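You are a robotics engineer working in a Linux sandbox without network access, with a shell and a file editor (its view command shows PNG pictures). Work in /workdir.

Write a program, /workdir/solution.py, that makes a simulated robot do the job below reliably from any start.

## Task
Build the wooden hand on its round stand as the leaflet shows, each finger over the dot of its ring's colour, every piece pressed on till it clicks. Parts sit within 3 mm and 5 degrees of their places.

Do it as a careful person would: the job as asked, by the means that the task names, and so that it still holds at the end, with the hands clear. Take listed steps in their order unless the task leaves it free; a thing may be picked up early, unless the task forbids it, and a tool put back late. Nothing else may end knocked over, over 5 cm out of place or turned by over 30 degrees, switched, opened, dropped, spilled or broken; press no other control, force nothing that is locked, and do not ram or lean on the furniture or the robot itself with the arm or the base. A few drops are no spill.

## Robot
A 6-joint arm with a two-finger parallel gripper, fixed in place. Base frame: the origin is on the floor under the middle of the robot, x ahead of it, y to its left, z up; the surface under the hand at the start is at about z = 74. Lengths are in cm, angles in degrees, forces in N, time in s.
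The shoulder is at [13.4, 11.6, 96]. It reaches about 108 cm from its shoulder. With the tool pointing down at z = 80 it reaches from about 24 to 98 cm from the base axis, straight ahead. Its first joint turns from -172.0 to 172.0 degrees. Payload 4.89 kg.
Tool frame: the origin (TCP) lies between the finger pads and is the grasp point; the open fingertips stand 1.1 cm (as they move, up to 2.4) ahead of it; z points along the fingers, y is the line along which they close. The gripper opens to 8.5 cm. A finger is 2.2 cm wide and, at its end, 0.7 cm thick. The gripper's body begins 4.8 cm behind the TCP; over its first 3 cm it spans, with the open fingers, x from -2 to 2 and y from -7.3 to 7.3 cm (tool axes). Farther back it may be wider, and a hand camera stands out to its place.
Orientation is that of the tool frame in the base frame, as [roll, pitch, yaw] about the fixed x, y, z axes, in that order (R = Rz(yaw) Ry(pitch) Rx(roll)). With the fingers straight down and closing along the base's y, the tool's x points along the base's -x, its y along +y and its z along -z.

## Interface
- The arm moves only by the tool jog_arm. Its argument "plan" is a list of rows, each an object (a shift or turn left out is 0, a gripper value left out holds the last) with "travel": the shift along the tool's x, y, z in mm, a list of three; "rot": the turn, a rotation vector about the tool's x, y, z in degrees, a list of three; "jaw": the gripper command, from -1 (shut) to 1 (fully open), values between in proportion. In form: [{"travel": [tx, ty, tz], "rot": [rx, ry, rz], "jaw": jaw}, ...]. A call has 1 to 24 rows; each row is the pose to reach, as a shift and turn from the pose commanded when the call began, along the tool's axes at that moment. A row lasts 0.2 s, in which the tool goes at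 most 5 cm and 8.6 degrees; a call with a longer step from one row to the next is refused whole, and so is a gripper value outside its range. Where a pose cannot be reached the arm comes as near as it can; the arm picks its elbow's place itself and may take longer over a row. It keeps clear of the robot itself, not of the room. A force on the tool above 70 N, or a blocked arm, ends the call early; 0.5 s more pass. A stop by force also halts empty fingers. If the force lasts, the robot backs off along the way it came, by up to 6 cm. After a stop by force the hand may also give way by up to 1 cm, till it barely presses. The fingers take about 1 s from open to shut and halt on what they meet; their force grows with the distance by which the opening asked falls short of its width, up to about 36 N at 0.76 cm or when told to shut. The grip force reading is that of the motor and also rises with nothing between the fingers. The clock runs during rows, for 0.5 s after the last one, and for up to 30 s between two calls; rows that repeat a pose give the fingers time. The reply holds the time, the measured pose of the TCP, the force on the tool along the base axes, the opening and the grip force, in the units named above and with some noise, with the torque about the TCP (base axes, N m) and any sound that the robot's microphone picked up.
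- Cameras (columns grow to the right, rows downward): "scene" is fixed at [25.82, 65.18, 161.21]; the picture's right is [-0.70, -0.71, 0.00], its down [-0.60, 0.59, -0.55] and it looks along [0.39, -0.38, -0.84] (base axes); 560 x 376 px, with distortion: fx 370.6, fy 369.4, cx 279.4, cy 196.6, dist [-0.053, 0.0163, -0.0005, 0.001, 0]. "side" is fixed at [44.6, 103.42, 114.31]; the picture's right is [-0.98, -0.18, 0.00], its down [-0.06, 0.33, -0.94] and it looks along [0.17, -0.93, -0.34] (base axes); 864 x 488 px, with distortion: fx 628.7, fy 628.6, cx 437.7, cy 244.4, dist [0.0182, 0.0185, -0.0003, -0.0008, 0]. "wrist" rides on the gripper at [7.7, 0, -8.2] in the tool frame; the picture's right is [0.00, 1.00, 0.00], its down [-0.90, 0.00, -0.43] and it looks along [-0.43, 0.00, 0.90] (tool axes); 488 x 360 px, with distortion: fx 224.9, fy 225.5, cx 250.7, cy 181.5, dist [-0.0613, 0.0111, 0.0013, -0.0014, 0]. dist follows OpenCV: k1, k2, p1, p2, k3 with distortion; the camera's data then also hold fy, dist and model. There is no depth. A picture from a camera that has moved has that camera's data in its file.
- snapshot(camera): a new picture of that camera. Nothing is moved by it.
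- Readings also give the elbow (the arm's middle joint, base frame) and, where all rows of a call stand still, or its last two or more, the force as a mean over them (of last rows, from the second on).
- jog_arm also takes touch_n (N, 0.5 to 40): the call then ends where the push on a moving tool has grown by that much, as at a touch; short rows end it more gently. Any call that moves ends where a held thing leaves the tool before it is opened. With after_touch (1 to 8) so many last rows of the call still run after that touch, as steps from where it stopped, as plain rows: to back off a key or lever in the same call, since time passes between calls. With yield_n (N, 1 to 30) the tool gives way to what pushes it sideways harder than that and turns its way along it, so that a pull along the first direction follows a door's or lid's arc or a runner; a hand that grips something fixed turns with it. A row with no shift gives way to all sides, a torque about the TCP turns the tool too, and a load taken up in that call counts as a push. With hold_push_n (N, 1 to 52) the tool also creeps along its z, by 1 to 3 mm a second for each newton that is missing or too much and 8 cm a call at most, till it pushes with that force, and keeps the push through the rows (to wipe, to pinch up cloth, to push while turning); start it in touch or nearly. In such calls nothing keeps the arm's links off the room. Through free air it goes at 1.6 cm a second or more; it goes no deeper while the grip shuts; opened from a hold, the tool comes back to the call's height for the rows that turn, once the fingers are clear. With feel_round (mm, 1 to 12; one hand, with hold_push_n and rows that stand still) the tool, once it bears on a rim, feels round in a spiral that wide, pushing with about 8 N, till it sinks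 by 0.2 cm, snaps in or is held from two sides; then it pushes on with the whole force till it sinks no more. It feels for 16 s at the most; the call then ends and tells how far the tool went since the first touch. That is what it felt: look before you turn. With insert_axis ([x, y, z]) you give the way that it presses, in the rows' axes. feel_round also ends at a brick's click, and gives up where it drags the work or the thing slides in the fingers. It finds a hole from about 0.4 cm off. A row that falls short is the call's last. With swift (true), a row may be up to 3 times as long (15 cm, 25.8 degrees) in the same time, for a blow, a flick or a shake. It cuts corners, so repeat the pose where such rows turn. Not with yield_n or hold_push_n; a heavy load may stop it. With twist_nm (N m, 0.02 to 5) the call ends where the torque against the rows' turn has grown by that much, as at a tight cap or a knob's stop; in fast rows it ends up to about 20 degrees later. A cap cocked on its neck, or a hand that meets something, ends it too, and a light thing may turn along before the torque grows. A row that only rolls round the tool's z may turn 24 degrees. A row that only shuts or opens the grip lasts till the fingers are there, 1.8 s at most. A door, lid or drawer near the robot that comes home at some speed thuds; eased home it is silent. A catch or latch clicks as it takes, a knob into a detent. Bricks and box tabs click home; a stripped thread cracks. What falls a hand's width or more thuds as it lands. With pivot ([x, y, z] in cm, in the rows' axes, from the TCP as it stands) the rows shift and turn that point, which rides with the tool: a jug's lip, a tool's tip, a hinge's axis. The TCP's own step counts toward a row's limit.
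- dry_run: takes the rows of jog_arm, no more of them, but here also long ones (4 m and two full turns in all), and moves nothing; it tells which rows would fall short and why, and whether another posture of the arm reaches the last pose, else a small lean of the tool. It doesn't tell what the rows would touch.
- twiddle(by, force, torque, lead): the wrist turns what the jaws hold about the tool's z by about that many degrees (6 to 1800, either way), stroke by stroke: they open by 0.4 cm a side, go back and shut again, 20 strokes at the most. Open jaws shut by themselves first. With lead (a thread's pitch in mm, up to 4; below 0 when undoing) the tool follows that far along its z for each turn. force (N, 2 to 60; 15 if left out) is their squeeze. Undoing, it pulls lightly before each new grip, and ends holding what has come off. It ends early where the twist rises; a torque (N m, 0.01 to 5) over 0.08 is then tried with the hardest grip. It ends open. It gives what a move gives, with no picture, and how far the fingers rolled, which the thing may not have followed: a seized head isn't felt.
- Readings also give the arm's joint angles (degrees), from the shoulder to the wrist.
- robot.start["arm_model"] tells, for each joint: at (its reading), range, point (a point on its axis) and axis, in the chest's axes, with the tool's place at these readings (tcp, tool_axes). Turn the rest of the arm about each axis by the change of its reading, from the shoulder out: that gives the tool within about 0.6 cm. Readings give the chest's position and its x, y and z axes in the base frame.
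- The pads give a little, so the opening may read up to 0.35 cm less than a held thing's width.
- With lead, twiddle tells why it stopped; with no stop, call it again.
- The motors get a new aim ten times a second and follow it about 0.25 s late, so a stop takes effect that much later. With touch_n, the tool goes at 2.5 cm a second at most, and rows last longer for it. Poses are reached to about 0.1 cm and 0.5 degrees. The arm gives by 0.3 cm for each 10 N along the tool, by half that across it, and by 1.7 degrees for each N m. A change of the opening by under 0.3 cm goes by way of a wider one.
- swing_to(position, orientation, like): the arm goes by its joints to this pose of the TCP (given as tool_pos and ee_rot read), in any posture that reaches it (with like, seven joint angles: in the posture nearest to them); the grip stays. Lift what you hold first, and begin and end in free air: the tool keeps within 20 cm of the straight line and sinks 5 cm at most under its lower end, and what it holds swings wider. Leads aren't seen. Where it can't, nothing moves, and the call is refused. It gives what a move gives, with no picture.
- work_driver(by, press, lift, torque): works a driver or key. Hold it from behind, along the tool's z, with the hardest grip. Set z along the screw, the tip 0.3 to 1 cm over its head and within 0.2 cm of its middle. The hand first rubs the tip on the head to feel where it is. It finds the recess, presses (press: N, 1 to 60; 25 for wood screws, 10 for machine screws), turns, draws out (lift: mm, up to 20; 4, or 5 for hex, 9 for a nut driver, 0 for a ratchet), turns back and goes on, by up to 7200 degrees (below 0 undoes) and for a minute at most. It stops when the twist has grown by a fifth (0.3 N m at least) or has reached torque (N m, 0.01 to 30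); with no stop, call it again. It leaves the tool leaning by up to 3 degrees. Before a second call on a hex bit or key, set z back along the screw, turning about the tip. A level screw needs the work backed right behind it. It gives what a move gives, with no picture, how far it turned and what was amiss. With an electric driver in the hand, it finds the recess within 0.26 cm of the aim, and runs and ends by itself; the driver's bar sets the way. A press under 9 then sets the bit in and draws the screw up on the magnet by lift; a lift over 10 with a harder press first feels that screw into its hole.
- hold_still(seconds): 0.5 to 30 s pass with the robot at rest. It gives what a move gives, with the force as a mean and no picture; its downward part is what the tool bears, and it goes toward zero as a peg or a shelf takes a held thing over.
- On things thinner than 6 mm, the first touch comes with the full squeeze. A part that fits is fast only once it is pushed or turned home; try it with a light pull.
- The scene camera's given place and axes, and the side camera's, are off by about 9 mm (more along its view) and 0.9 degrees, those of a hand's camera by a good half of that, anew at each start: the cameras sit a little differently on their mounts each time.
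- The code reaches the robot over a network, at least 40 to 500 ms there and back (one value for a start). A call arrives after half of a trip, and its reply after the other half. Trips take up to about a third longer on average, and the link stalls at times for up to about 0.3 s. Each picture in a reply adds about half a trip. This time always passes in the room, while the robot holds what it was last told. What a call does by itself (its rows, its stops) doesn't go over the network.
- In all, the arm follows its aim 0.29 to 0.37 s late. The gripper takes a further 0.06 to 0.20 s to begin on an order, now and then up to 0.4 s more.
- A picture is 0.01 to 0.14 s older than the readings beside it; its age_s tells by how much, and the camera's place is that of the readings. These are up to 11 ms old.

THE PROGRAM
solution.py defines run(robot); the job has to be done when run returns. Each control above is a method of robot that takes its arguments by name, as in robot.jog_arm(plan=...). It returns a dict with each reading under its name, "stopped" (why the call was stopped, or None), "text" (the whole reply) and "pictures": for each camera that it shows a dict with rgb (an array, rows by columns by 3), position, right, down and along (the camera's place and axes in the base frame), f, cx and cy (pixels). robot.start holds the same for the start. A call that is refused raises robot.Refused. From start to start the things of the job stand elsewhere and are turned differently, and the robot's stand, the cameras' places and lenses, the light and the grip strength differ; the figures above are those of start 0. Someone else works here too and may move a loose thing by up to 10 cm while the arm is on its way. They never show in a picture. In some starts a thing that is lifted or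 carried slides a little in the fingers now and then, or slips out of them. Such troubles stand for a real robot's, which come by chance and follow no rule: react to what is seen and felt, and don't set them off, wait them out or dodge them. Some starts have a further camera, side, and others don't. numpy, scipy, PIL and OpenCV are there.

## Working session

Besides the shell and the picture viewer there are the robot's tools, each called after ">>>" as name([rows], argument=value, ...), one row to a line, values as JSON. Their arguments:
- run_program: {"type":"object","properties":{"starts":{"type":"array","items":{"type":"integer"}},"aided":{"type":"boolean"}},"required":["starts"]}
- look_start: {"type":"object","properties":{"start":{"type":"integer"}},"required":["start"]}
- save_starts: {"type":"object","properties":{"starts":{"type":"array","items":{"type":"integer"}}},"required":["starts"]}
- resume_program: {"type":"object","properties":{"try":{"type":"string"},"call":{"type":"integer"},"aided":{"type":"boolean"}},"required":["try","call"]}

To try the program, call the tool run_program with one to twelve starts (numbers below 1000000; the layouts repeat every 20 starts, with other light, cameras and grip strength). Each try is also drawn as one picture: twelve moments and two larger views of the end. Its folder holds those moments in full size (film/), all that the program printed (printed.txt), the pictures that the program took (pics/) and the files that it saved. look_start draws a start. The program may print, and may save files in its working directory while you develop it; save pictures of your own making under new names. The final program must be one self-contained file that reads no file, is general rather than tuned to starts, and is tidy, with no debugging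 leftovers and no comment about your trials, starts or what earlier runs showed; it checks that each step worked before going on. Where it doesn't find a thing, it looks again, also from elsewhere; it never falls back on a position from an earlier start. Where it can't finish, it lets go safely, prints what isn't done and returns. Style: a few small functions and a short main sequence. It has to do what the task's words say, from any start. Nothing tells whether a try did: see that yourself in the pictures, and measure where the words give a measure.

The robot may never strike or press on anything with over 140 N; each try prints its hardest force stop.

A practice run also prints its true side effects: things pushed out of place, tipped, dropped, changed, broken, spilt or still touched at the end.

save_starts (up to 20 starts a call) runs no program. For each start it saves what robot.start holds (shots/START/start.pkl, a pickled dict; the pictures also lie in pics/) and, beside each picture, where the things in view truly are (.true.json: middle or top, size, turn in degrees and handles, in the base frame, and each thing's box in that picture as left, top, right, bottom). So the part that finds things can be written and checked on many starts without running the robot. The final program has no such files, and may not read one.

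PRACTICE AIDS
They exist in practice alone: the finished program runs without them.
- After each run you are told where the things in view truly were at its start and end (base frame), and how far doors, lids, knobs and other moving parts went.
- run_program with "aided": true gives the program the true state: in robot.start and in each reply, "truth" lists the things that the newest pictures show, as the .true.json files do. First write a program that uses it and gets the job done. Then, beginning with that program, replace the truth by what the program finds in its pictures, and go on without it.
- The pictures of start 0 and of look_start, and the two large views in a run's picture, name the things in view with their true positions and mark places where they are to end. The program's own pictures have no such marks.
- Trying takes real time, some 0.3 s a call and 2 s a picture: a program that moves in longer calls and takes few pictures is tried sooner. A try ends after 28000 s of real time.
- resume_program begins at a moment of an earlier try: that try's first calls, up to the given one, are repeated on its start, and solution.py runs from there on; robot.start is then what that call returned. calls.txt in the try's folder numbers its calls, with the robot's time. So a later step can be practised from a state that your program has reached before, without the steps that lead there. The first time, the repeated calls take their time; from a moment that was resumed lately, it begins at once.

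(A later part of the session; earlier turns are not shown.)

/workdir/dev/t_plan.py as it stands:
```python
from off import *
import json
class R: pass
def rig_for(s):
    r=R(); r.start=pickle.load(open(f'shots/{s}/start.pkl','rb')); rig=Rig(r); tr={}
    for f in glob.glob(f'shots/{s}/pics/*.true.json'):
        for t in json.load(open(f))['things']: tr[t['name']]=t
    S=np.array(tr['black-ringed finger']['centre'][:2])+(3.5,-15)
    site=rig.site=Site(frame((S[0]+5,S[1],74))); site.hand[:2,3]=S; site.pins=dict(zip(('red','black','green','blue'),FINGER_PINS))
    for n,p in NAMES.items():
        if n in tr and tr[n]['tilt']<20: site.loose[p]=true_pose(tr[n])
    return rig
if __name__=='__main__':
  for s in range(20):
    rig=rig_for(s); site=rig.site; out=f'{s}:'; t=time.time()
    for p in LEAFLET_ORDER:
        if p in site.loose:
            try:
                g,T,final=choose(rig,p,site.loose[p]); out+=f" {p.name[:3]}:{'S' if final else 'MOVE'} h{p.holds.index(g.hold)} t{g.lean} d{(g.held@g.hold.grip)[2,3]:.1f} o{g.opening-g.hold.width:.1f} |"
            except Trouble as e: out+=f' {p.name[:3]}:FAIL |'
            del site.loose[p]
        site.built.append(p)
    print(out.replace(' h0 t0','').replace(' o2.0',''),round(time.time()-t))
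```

```bash
cd /workdir && cat src/f_rig.py src/g_plan.py src/h_act.py; cat dev/build.sh
```

```text
# ---------------------------------------------------------------- getting about and looking

CEILING = 9.5  # no loose part stands higher than this over the table
CLOSE = [(18, 38), (21, 38), (25, 33), (22, 18), (28, 15), (34, 10)]  # camera distance, angle from the vertical
FAR = [(34, 33), (38, 30), (42, 20)]
OVERHEAD = [(52, 10), (48, 18), (44, 28), (44, 38)]


class Rig:
    """The arm with its camera, at work on a site. `part` is what it holds, `held` that part's pose in the tool."""

    def __init__(self, robot):
        self.robot, self.arm, self.fix = robot, Arm(robot), np.eye(4)
        self.mount = inv(self.arm.pose) @ camera_pose(robot.start["pictures"]["wrist"])
        self.site = self.part = self.held = self.taken_from = None

    def load(self):
        """The held part's points in the tool frame."""
        return apply(self.held, self.part.points[::5]) if self.part else NOTHING

    def room(self, headroom, pose, points):
        """The headroom of points on the tool and of the forearm; below zero if the pose is out of reach."""
        room = headroom(apply(pose, points))
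        angles = self.arm.solve(pose) if room > 0 else None
        return -1 if angles is None else min(room, headroom(self.arm.underside(angles)))

    def lift_for(self, pose, angles):
        """How far the tool has to rise from a pose to be over everything on the table."""
        points = [apply(pose, gripper_points(round(self.arm.gap, 1))), apply(raised(pose, -1.2), self.load())]
        headroom = self.site.terrain(2, clutter=False, ceiling=CEILING)
        return max(0, 1 - headroom(np.vstack([*points, self.arm.underside(angles)])))

    def rise(self):
        lift = self.lift_for(self.arm.aim, self.arm.angles)
        if lift > 0.3:
            self.arm.move([raised(self.arm.aim, lift)])

    def travel(self, goal):
        """Rise, then go over everything on the table to the goal, or to the lowest safe place above it."""
        arm, end = self.arm, self.arm.solve(goal)
        if end is None:
            raise Trouble("a pose is out of reach")
        route = np.linspace(arm.angles, end, int(max(abs(end - arm.angles) / [2.2, 2.2, 3, 6, 6, 7])) + 2)
        poses = [arm.aim] + [arm.forward(angles)[0] for angles in route[1:-1]] + [goal]
        lifts = list(map(self.lift_for, poses, route))
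        path = list(map(raised, poses, ndimage.maximum_filter1d(lifts, 3)))
        for leg in (path[:1], path[1:], [raised(goal, lifts[-1])]):
            if norm(step_between(arm.aim, leg[-1]) * [1, 1, 1, 20, 20, 20]) > 0.3 or len(leg) > 1:
                arm.move(leg)

    def snap(self):
        picture = self.robot.snapshot(camera="wrist")["pictures"]["wrist"]
        note('snap', picture, self.arm.pose, self.arm.gap, self.fix) #DEV
        gripper = gripper_fingers(self.arm.gap) + [box((-2.2, 2.2), (-7.3, 7.3), (-6, -4.8))]
        return View(picture, self.fix, placed(self.arm.pose, gripper))

    def viewpoint(self, target, azimuth, distance, slant):
        """The tool pose that shows the target a little above the picture's middle, clear of the fingers."""
        camera = frame(target, pitch=180 - slant, yaw=azimuth) @ frame((0, 0, -distance))
        lean = slant + distance / 5 - angle(self.mount[:3, 2], (0, 0, 1))
        return frame(camera[:3, 3], pitch=180 - lean, yaw=azimuth) @ frame(-self.mount[:3, 3])

    def look(self, target, ranges, count=3, spread=75, azimuth=None):
        """Pictures of a point from several sides, each from the first of the ranges that is free and in reach."""
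        headroom, hand = self.site.terrain(2, clutter=False, ceiling=CEILING), self.site.terrain(0.5, clutter=False)
        points, poses = np.vstack([gripper_points(round(self.arm.gap, 1)), self.load()]), []
        for turn in range(-spread, spread + 1, 15):
            for distance, slant in ranges:
                pose = self.viewpoint(target, (heading(target) if azimuth is None else azimuth) + turn, distance, slant)
                sight = np.linspace(target, apply(pose, self.mount[:3, 3]), 40)
                if hand(sight[norm(sight - target, axis=1) > 7]) > 0 and self.room(headroom, pose, points) > 1:
                    poses.append(pose)
                    break
        if not poses:
            raise Trouble(f"there is no place to look at {np.round(target)} from")
        chosen = np.linspace(0, len(poses) - 1, count) if count > 1 else [len(poses) // 2]
        poses = [poses[round(k)] for k in chosen]
        if angle(poses[-1][:3, 1], self.arm.pose[:3, 1]) < angle(poses[0][:3, 1], self.arm.pose[:3, 1]):
            poses.reverse()
        views = []
        for pose in poses:
            self.travel(pose)
            views.append(self.snap())
        return views


def find_site(rig):
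    """Find the board, first by the fixed camera and then from above."""
    fixed = View(rig.robot.snapshot(camera="scene")["pictures"]["scene"], np.eye(4))
    guesses = [find_board([fixed], TABLE_HEIGHT)[0]] + [frame((65, y, TABLE_HEIGHT)) for y in (0, 40, -40)]
    for guess in guesses:
        for _ in range(2):
            if guess is None or not 45 < norm(guess[:2, 3]) < 100:
                break
            rig.site = Site(frame(guess[:3, 3]))
            views = rig.look(guess[:3, 3] - [6, 0, 0], OVERHEAD, 1, 15)
            guess, whole = find_board(views, TABLE_HEIGHT)
            if whole:
                rig.site = Site(guess)
                return
    raise Trouble("the board is nowhere to be seen")


def calibrate(rig):
    """Fit the stand's place and the hand camera's mounting error together, from pictures all round the stand."""
    site = rig.site
    for _ in range(3):
        views = rig.look(site.hand[:3, 3], OVERHEAD, 1, 15)
        site.hand = find_stand(site, views)
        middle = site.hand[:3, 3]
        views += rig.look(middle, [(19, 30), (22, 30), (26, 20)], 3, 120)
        views += rig.look(middle, [(22, 5), (26, 10)], 2, 45) + rig.look(middle, [(22, 48), (26, 45), (30, 35)], 1)
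        rig.fix[:] = np.eye(4)
        hand, _ = fit(STAND.wood, site.hand, views, [2, 2, 1, 0.01, 0.01, 0.01] + [0.7] * 6, (16, 12, 8, 6, 4, 3, 2, 2, 2))
        worst = min(fit(STAND.wood, hand, [view], [0.01], (2,))[1] for view in views)
        note('calibrated', worst, hand, rig.fix) #DEV
        if worst > 0.45:
            site.hand, site.board[2, 3] = hand, hand[2, 3] - STAND_HEIGHT - BOARD_THICK
            return
    raise Trouble("the stand is not clearly seen")


def fit_hand(site, hand, views, give, reaches=(6, 4, 3, 2, 2, 2)):
    """The hand's pose near a guess: by the stand's rim until the palm is on, then by the parts themselves."""
    if PALM not in site.built:
        views = [view.apart_from(None, placed(hand, site.hand_pieces(site.built))) for view in views]
        return fit(STAND.wood, hand, views, [give, give, 0.02, 0.01, 0.01, 0.01], reaches)
    views = [view.apart_from(hand) for view in views]
    return fit(site.hand_pieces(site.built), hand, views, [give, give, 0.02, 0.01, 0.01, 10 * give], reaches)


def survey(rig, wide=False):
    """Look the table over and bring the site up to date."""
    site = rig.site
    views = rig.look(apply(site.board, [-6, 0, 0]), OVERHEAD, 1, 15)
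    for spot in [(-20, -36), (-5, -32), (-25, 0), (-5, 32), (-20, 36)] if wide else [(-7, -16), (-7, 16)]:
        views += rig.look(apply(site.board, [*spot, 1.5]), FAR, 3, 90)
    board, whole = find_board(views, site.board[2, 3])
    site.board = board if whole else site.board
    moved = find_stand(site, views)
    tries = [site.hand] + [moved @ frame(yaw=yaw) for yaw in (range(0, 360, 20) if PALM in site.built else [0])]
    site.hand, match = max((fit_hand(site, hand, views, 1) for hand in tries), key=lambda found: found[1])
    note('surveyed hand', match, site.hand) #DEV
    site.loose, site.clutter = recognise(site, views, apply(site.board, [-12, 0, 0]), (32, 56 if wide else 48), 0.35)


def locate(rig, part):
    """The part's exact pose from close by; the table is searched again whenever it is not where it was."""
    site, surveys = rig.site, 0
    for _ in range(6):
        if part not in site.loose:
            if surveys == 3:
                break
            survey(rig, wide=surveys > 0)
            surveys += 1
            continue
        middle = apply(site.loose[part], part.middle)
        found, _ = recognise(site, rig.look(middle, CLOSE), middle, (14, 14), 0.5)
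        del site.loose[part]
        site.loose.update(found)
        if part in found and norm(apply(found[part], part.middle) - middle) < 3:
            return found[part]
    raise Trouble(f"the {part.name} is nowhere to be seen")


# ---------------------------------------------------------------- choosing a grasp

@dataclass
class Grasp:
    """A way to take a part: its pose (a round part's is turned to suit), the tool's, and the pose in the tool."""
    hold: Hold
    lean: float
    pose: np.ndarray
    tool: np.ndarray
    held: np.ndarray
    opening: float = OPEN


def backed_off(tool):
    return tool @ frame((0, 0, -3))


def gripped(held, hold):
    """A part's pose in the tool once the pads have centred it and laid it flat between them."""
    grip = held @ hold.grip
    return nudged(turned(held, np.cross(grip[:3, 1], (0, 1, 0)), hold.grip[:3, 3]), [0, -grip[1, 3], 0, 0, 0, 0])


def grasps(part, pose):
    """Every grasp that comes from above with the pads about level; the deepest and straightest come first."""
    level = heading(pose[2, :2])
    poses = [pose @ frame(yaw=level + spin) for spin in range(0, 360, 15)] if part.round else [pose]
    ranked = []
    for (k, hold), roll in product(enumerate(part.holds), (0, 10, -10)):
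        for (i, lean), (j, depth) in product(enumerate(hold.leans), enumerate(hold.depths)):
            offset = hold.grip @ frame(roll=roll, pitch=180 - lean) @ frame((0, 0, -depth))
            held = gripped(inv(offset), hold)
            for spun in poses:
                tool = spun @ offset
                if tool[2, 2] < -0.4 and abs(tool[2, 1]) < 0.35:
                    twist = abs((heading(tool[:3, 1]) - heading(tool[:3, 3]) + 90) % 360 - 180)
                    cost = i + j + k * (3 if part.round else 1) + abs(roll) + 10 * abs(tool[2, 1]) + twist / 100
                    ranked.append((cost, Grasp(hold, lean, spun, tool, held)))
    return [grasp for _, grasp in sorted(ranked, key=lambda entry: entry[0])]


def can_work_at(rig, headroom, tool, gaps):
    """Whether the gripper fits at a pose and on its way there, and the arm can lift from it."""
    gripper = np.vstack([gripper_points(round(gap, 1)) for gap in gaps])
    return (all(rig.room(headroom, pose, gripper) > 0.12 for pose in (tool, backed_off(tool)))
            and rig.arm.solve(raised(tool, 12)) is not None)


def seat_for(rig, part, held, gaps):
    """The part's seat, turned if the part is round, such that the gripper can bring it there."""
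    site = rig.site
    loose, hand = site.terrain(0.5, part, hand=False, clutter=False), site.terrain(0, part, clutter=False)
    for spin in (90, 45, 135, 0, 180, -45, -135) if part is WRIST else (0, 180) if part.round else (0,):
        seat = site.seat(part) @ frame(yaw=spin)
        tool = site.hand @ seat @ inv(held)
        if can_work_at(rig, loose, tool, gaps) and rig.room(hand, tool, body_points()) > 0:
            return seat
    return None


def spot_for(rig, part, held, gaps, rests):
    """A free place on the table before the board where the part can be put down in one of these attitudes."""
    site = rig.site
    headroom, crowd = site.terrain(1.5, part), site.terrain(6, part)
    near = site.loose.get(part, rig.arm.pose)[:3, 3]
    spots = apply(site.board, box((-21, -26), range(-30, 31, 6), [0]))
    for spot in sorted(spots, key=lambda point: norm(point - near)):
        for rest in rests if crowd(spot[None]) > -1.5 else ():
            pose = frame(spot, yaw=heading(spot)) @ rest
            pose = nudged(pose, [*(spot - apply(pose, part.middle))[:2], spot[2] - apply(pose, part.points)[:, 2].min(), 0, 0, 0])
            if can_work_at(rig, headroom, pose @ inv(held), gaps):
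                return pose
    return None


def standing_attitudes(held):
    """Upright, turned so that the tool points away from the robot, or as nearly so as may be."""
    facing = heading(inv(held)[:3, 1]) - 90
    return [frame(yaw=turn - facing) for turn in (0, 40, -40, 80, -80, 120, -120)]


def lying_attitudes(pose):
    """Lying as now, but with the top end towards the robot."""
    level = pose.copy()
    level[:3, 3] = 0
    return [frame(yaw=180 + turn - heading(pose[:3, 2])) @ level for turn in (0, 30, -30, 60, -60)]


def choose(rig, part, pose):
    """A grasp and where it takes the part: to its seat if one can, else upright to a free spot, else lying."""
    site = rig.site
    on_seat = norm(pose[:3, 3] - (site.hand @ site.seat(part))[:3, 3]) < 1.6
    options = [grasp for grasp in grasps(part, pose)
               if all(norm(step_between(grasp.tool, tool) * [1, 1, 1, 1.5, 1.5, 1.5]) > 0.6 for tool in site.blocked)]
    for aim, (play, margin) in product(("seat", "upright", "lying"), ((2.0, 1.0), (1.4, 0.5), (0.9, 0.25))):
        headroom, hopeless = site.terrain(margin, part, hand=not on_seat, clutter=margin > 0.3), set()
        for grasp in options:
            grasp.opening = min(OPEN, grasp.hold.width + play)
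            gaps, key = (grasp.opening, grasp.hold.width), id(grasp.held)
            if key in hopeless or aim == "seat" and grasp.lean not in grasp.hold.seating_leans:
                continue
            if can_work_at(rig, headroom, grasp.tool, gaps):
                if aim == "seat":
                    target = seat_for(rig, part, grasp.held, gaps)
                else:
                    attitudes = standing_attitudes(grasp.held) if aim == "upright" else lying_attitudes(grasp.pose)
                    target = spot_for(rig, part, grasp.held, gaps, attitudes)
                if target is not None:
                    note('chose', part.name, aim, part.holds.index(grasp.hold), grasp.lean, margin, grasp.tool) #DEV
                    return grasp, target, aim == "seat"
                hopeless.add(key)
    raise Trouble(f"the gripper does not fit round the {part.name}")


# ---------------------------------------------------------------- handling the parts

def see_held(rig, give):
    """Bring the held part's pose in the tool up to date; it may have slid down between the pads."""
    view, pose = rig.snap().apart_from(rig.site.hand), rig.arm.pose @ rig.held
    spread = [give, give, 0.5, 20 * give, 20 * give, 20 * give]
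    fits = [fit(rig.part.wood, raised(pose, -slide), [view], spread, (4, 3, 2, 2, 2)) for slide in np.arange(0, 3, 0.4)]
    found, match = max(fits, key=lambda entry: entry[1])
    note('in hand', match, step_between(pose, found), found) #DEV
    if match > 0.4:
        rig.held = inv(rig.arm.pose) @ found


def pick(rig, part, grasp):
    arm, site = rig.arm, rig.site
    arm.grip(grasp.opening)
    rig.travel(backed_off(grasp.tool))
    match = fit(part.wood, grasp.pose, [rig.snap().apart_from(site.hand)], [0.1], (3, 2))[1]
    note('hover', match) #DEV
    if match < 0.2:
        raise Trouble(f"the {part.name} is no longer where it was")
    if arm.follow([backed_off(grasp.tool), grasp.tool], touch_n=3):
        short = norm(arm.pose[:3, 3] - grasp.tool[:3, 3])
        arm.move([raised(arm.aim, 0.2)])
        if short > 0.3:
            site.blocked.append(grasp.tool)
            raise Trouble(f"the gripper touched something {short:.1f} cm short of the {part.name}")
    arm.grip(0)
    note('gripped', arm.gap, arm.force, step_between(grasp.tool, arm.pose)) #DEV
    if abs(arm.gap - grasp.hold.width) > 0.45:
        gap = arm.gap
        arm.grip(grasp.opening)
        raise Trouble(f"the fingers shut to {gap:.1f} cm on the {part.name}")
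    rig.part, rig.held = part, gripped(inv(arm.pose) @ grasp.pose, grasp.hold)
    del site.loose[part]
    rig.travel(arm.aim)
    see_held(rig, 0.05)


def let_go(rig, opening):
    rig.arm.grip(opening)
    rig.part = None
    rig.arm.move([backed_off(rig.arm.aim)], touch_n=4)


def put_down(rig, spot, opening):
    arm, part = rig.arm, rig.part
    rig.travel(spot @ inv(rig.held))
    see_held(rig, 0.25)
    tool = spot @ inv(rig.held)
    arm.move([raised(tool, arm.aim[2, 3] - tool[2, 3])])
    if not arm.follow([raised(tool, 0.6)], touch_n=2):
        arm.follow([raised(tool, -1)], stride=0.08, touch_n=1.5)
    note('put down', arm.force, step_between(tool, arm.pose)) #DEV
    let_go(rig, opening)
    rig.site.loose[part] = spot


def track_hand(rig):
    """With a part held over it, check that the hand is where it was; if not, look for it."""
    site = rig.site
    held = placed(rig.arm.pose @ rig.held, rig.part.wood + rig.part.trim)
    hand, match = fit_hand(site, site.hand, [rig.snap().apart_from(None, held)], 0.02, (3, 2, 2))
    note('track', match, step_between(site.hand, hand)) #DEV
    if match < 0.25:
        raise Trouble("the hand is no longer where it was")


def press_on(rig, seat, opening):
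    """Lower the held part onto its pin, feeling round for the hole if need be, until it clicks."""
    arm, site, part = rig.arm, rig.site, rig.part
    rig.travel(site.hand @ seat @ inv(rig.held))
    track_hand(rig)
    tool = site.hand @ seat @ inv(rig.held)
    down = (tool[:3, :3].T @ [0, 0, -1]).tolist()
    arm.heard = ""
    if not arm.follow([raised(tool, 2.8)], touch_n=2.5):
        note('above', step_between(tool, arm.pose)) #DEV
        arm.settle(raised(tool, 2.8))
        note('settled', step_between(tool, arm.pose)) #DEV
        arm.follow([raised(arm.aim, -3.2)], stride=0.25, touch_n=2.5)
    note('touched', arm.heard, arm.force, step_between(tool, arm.pose)) #DEV
    if arm.pose[2, 3] - tool[2, 3] > 4.2:
        raise Trouble(f"the {part.name} met something well above its pin")
    for push, spiral in ((12, 3), (18, 5)):
        if "snap" not in arm.heard and arm.gap > 0.8:
            stopped = arm.jog([{}] * 10, hold_push_n=push, insert_axis=down, feel_round=spiral)
            note('felt', arm.heard, arm.force, step_between(tool, arm.pose), str(stopped)[:150]) #DEV
    if "snap" not in arm.heard:
        raise Trouble(f"the {part.name} did not click")
    site.built.append(part)
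    let_go(rig, opening)


def inspect(rig, part):
    """Look at the part just pressed on; it counts as loose again if it is clearly off its place."""
    site, seat = rig.site, rig.site.seat(part)
    views = rig.look(apply(site.hand @ seat, part.middle), CLOSE)
    site.hand, hand_match = fit_hand(site, site.hand, views, 0.5)
    others = placed(site.hand, site.hand_pieces(site.built[:-1]))
    pose, match = fit(part.wood, site.hand @ seat, [view.apart_from(site.hand, others) for view in views], [0.3] * 3 + [4] * 3)
    off = step_between(site.hand @ seat, pose)
    note('inspected', part.name, hand_match, match, off, site.hand) #DEV
    if part is PALM:
        site.pins, doubt = read_dots(views, pose)
        note('dots', str(site.pins), doubt) #DEV


def recover(rig):
    """After a trouble: put down what is still held, open the hand and lift it clear."""
    arm = rig.arm
    if rig.part and arm.gap > 0.8:
        rig.travel(arm.aim)
        see_held(rig, 0.25)
        gaps = (min(OPEN, arm.gap + 2), arm.gap)
        spot = spot_for(rig, rig.part, rig.held, gaps, standing_attitudes(rig.held))
        if spot is not None:
            put_down(rig, spot, gaps[0])
        survey(rig)
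    elif rig.part:
        rig.part = None
        rig.travel(arm.aim)
        arm.read(rig.robot.hold_still(seconds=4))
    rig.travel(arm.aim)
    arm.grip(OPEN)


def build_in(rig, part):
    """Get one part onto its pin, standing it up first if need be and starting over after any trouble."""
    for _ in range(9):
        try:
            grasp, target, final = choose(rig, part, locate(rig, part))
            pick(rig, part, grasp)
            if final:
                press_on(rig, target, grasp.opening)
            else:
                put_down(rig, target, grasp.opening)
            rig.travel(rig.arm.aim)
            rig.arm.grip(OPEN)
            if final:
                inspect(rig, part)
                return
        except Trouble as trouble:
            print(f"{part.name}: {trouble}")
            recover(rig)
    raise Trouble(f"the {part.name} could not be put on")


def run(robot):
    rig = Rig(robot)
    note('rig', rig) #DEV
    try:
        find_site(rig)
        calibrate(rig)
        for part in LEAFLET_ORDER:
            build_in(rig, part)
            print(f"{part.name}: clicked on")
    except Trouble as trouble:
        print(f"Stopped: {trouble}")
    rig.travel(rig.viewpoint(rig.site.hand[:3, 3] - [10, 0, 0], 0, 45, 25))
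#!/bin/bash
cd /workdir
if [ "$1" = clean ]; then cat src/[a-y]_*.py | grep -v '#DEV' > solution.py; else cat src/[a-y]_*.py dev/tail_dev.py > solution.py; fi
python3 -m py_compile solution.py && wc -l solution.py
```

```bash
cd /workdir && cat dev/tail_dev.py dev/lg.py dev/sumry.py; cat t_plan.py t_drop.py 2>/dev/null || ls . dev; ls runs
```

```text
import pickle, time as _time, traceback
_LOG=[]; _ST={}
def _fmt(a):
    if isinstance(a,np.ndarray):
        if a.shape==(4,4): return str(np.r_[a[:3,3].round(2),Rotation.from_matrix(a[:3,:3]).as_euler('xyz',degrees=True).round(1)].tolist()).replace(' ','')
        if a.shape==(6,): return str(np.r_[a[:3].round(2),np.degrees(a[3:]).round(1)].tolist()).replace(' ','')
        return str(a.round(1).tolist()).replace(' ','')
    return f'{a:.2f}' if isinstance(a,(float,np.floating)) else str(a)
def note(tag,*a):
    if tag=='rig': _ST['rig']=a[0]; return
    if 'f' not in _ST: return
    if tag=='snap':
        r=_ST['rig']; s=r.site
        _LOG.append(dict(pic=a[0],pose=a[1],gap=a[2],fix=a[3].copy(),call=_ST['n'],hand=s.hand.copy(),board=s.board.copy(),built=[p.name for p in s.built],pins=dict(s.pins),loose={p.name:v for p,v in s.loose.items()},part=r.part and r.part.name,held=r.held,truth=dict(_ST['truth']))); return
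    _ST['f'].write(f"[{_ST['n']} p{len(_LOG)} t{_ST['t']:.0f}] {tag} "+' '.join(map(_fmt,a))+'\n'); _ST['f'].flush()
class _Spy:
    def __init__(s,r): s._r=r; s.start=r.start; s.Refused=r.Refused
    def __getattr__(s,n):
        def call(**k):
            rep=getattr(s._r,n)(**k); _ST['n']+=1; _ST['t']=rep.get('clock',_ST['t'])
            for t in rep.get('truth') or []:
                _ST['truth'][t['name']]=t
            h=[l for l in rep['text'].splitlines() if 'heard' in l]
            if h or (rep.get('stopped') and 'touch' not in rep['stopped']): note('   >',n,h,str(rep.get('stopped'))[:140],str(rep.get('tool_pos')),str(rep.get('finger_gap')))
            return rep
        return call
_run=run; _print=print
def print(*a):
    note('PRINT',*a)
    if 'clicked on' not in str(a[0]): _print(*[str(x)[:160] for x in a])
def run(robot):
    _ST.update(f=open('notes.txt','w'),n=0,t=0,truth={}); t0=_time.process_time()
    try: _run(_Spy(robot))
    except Exception: note('CRASH',traceback.format_exc()); _print('CRASH',traceback.format_exc()[-300:])
    _print('built',len(_ST['rig'].site.built),'cpu',round(_time.process_time()-t0))
    pickle.dump(dict(log=_LOG,start={k:v for k,v in robot.start.items() if k!='pictures'}),open('log.pkl','wb'))
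from off import *
PARTS={p.name:p for p in LEAFLET_ORDER}
def getlog(run):
    d=pickle.load(open(glob.glob(f'runs/{run}/log.pkl')[0],'rb')); return d['log']
def lview(e): return View(e['pic'],e['fix'].copy(),placed(e['pose'],gripper_fingers(e['gap'])+[box((-2.2, 2.2), (-7.3, 7.3), (-6, -4.8))]))
def lsite(e):
    s=Site(e['board']); s.hand=e['hand'].copy(); s.built=[PARTS[n] for n in e['built']]; s.pins=e['pins']; s.loose={PARTS[n]:v for n,v in e['loose'].items()}; return s
def annotated(e,scale=1.0):
    v=lview(e); s=lsite(e); im=cv2.resize(v.rgb[...,::-1].clip(0,255).astype(np.uint8),None,fx=scale,fy=scale,interpolation=cv2.INTER_CUBIC)
    c,_=cv2.findContours((cv2.resize(v.clear,None,fx=scale,fy=scale)<0.5).astype(np.uint8),cv2.RETR_LIST,cv2.CHAIN_APPROX_NONE); cv2.drawContours(im,c,-1,(0,255,255),1)
    sets=[(placed(s.hand,s.hand_pieces(s.built)+STAND.wood),(0,255,0))]+[(placed(T,p.wood),(255,255,0)) for p,T in s.loose.items()]
    if e['part']: sets.append((placed(e['pose']@e['held'],PARTS[e['part']].wood),(255,0,255)))
    for pieces,col in sets:
        try: uv=v.outline(pieces,3)[1]
        except Exception: continue
        for p in (uv+0.5)*scale-0.5: cv2.circle(im,(int(round(p[0])),int(round(p[1]))),0 if scale<1.5 else 1,col,-1)
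    return im
if __name__=='__main__':
    L=getlog(sys.argv[1]); cols=int(sys.argv[2]); sc=float(sys.argv[3]); rest=sys.argv[4:]; crop=None
    if ',' in rest[0]: crop=[int(int(x)*sc) for x in rest[0].split(',')]; rest=rest[1:]
    ims=[annotated(L[int(k)-1],sc) for k in rest]
    if crop: ims=[i[crop[1]:crop[3],crop[0]:crop[2]].copy() for i in ims]
    for i,k in zip(ims,rest): cv2.putText(i,k,(5,18),0,0.6,(0,0,255),2)
    mont(ims,'v/a.png',cols,1)
def lrig(run,k):
    d=pickle.load(open(f'runs/{run}/log.pkl','rb')); e=d['log'][k-1]
    class R: pass
    r=R(); r.start=dict(d['start']); r.start['pictures']={'wrist':d['log'][0]['pic']}
    rig=Rig(r); rig.mount=inv(d['log'][0]['pose'])@camera_pose(d['log'][0]['pic']); rig.site=lsite(e); rig.fix[:]=e['fix']; rig.arm.pose=rig.arm.aim=e['pose']; rig.arm.gap=e['gap']
    return rig,d['log']
import sys,re,glob
pat=sys.argv[2] if len(sys.argv)>2 else 'in hand'
for f in sorted(glob.glob(f'runs/{sys.argv[1]}/notes.txt')):
    print('==',f.split('/')[1])
    for l in open(f):
        if re.search(pat,l): print('  ',l.rstrip()[:int(sys.argv[3]) if len(sys.argv)>3 else 130])
.:
__pycache__
dev
pics
runs
shots
solution.py
src
start0
v

dev:
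build.sh
data.py
geo.py
lg.py
lib0.py
mkresume.py
mont.py
off.py
sumry.py
t1.py
t2.py
t3.py
t4.py
t5.py
t_cal.py
t_carve.py
t_col.py
t_col2.py
t_dbg.py
t_drop.py
t_held.py
t_held2.py
t_held3.py
t_ik.py
t_ins.py
t_plan.py
t_rec.py
t_ring.py
t_shape.py
t_th.py
t_th2.py
t_thm.py
t_yaw.py
tail_dev.py
tail_gather.py
002_start7
003_start7
004_start13
005_start13
006_start13
007_start2
008_start16
008_start5
008_start9
009_start22
009_start23
009_start24
009_start27
009_start29
009_start31
009_start32
009_start33
009_start35
009_start36
009_start37
009_start39
010_start0
010_start15
010_start19
010_start4
011_start1
011_start10
011_start18
011_start42
011_start43
011_start45
011_start46
011_start47
011_start48
011_start51
011_start53
011_start56
012_start2
012_start3
013_start0
013_start1
013_start10
013_start13
013_start14
013_start15
013_start19
013_start27
013_start33
013_start37
013_start4
013_start5
014_start19
015_start2
015_start3
016_start13
016_start15
016_start19
016_start37
017_start2
017_start3
017_start6
```

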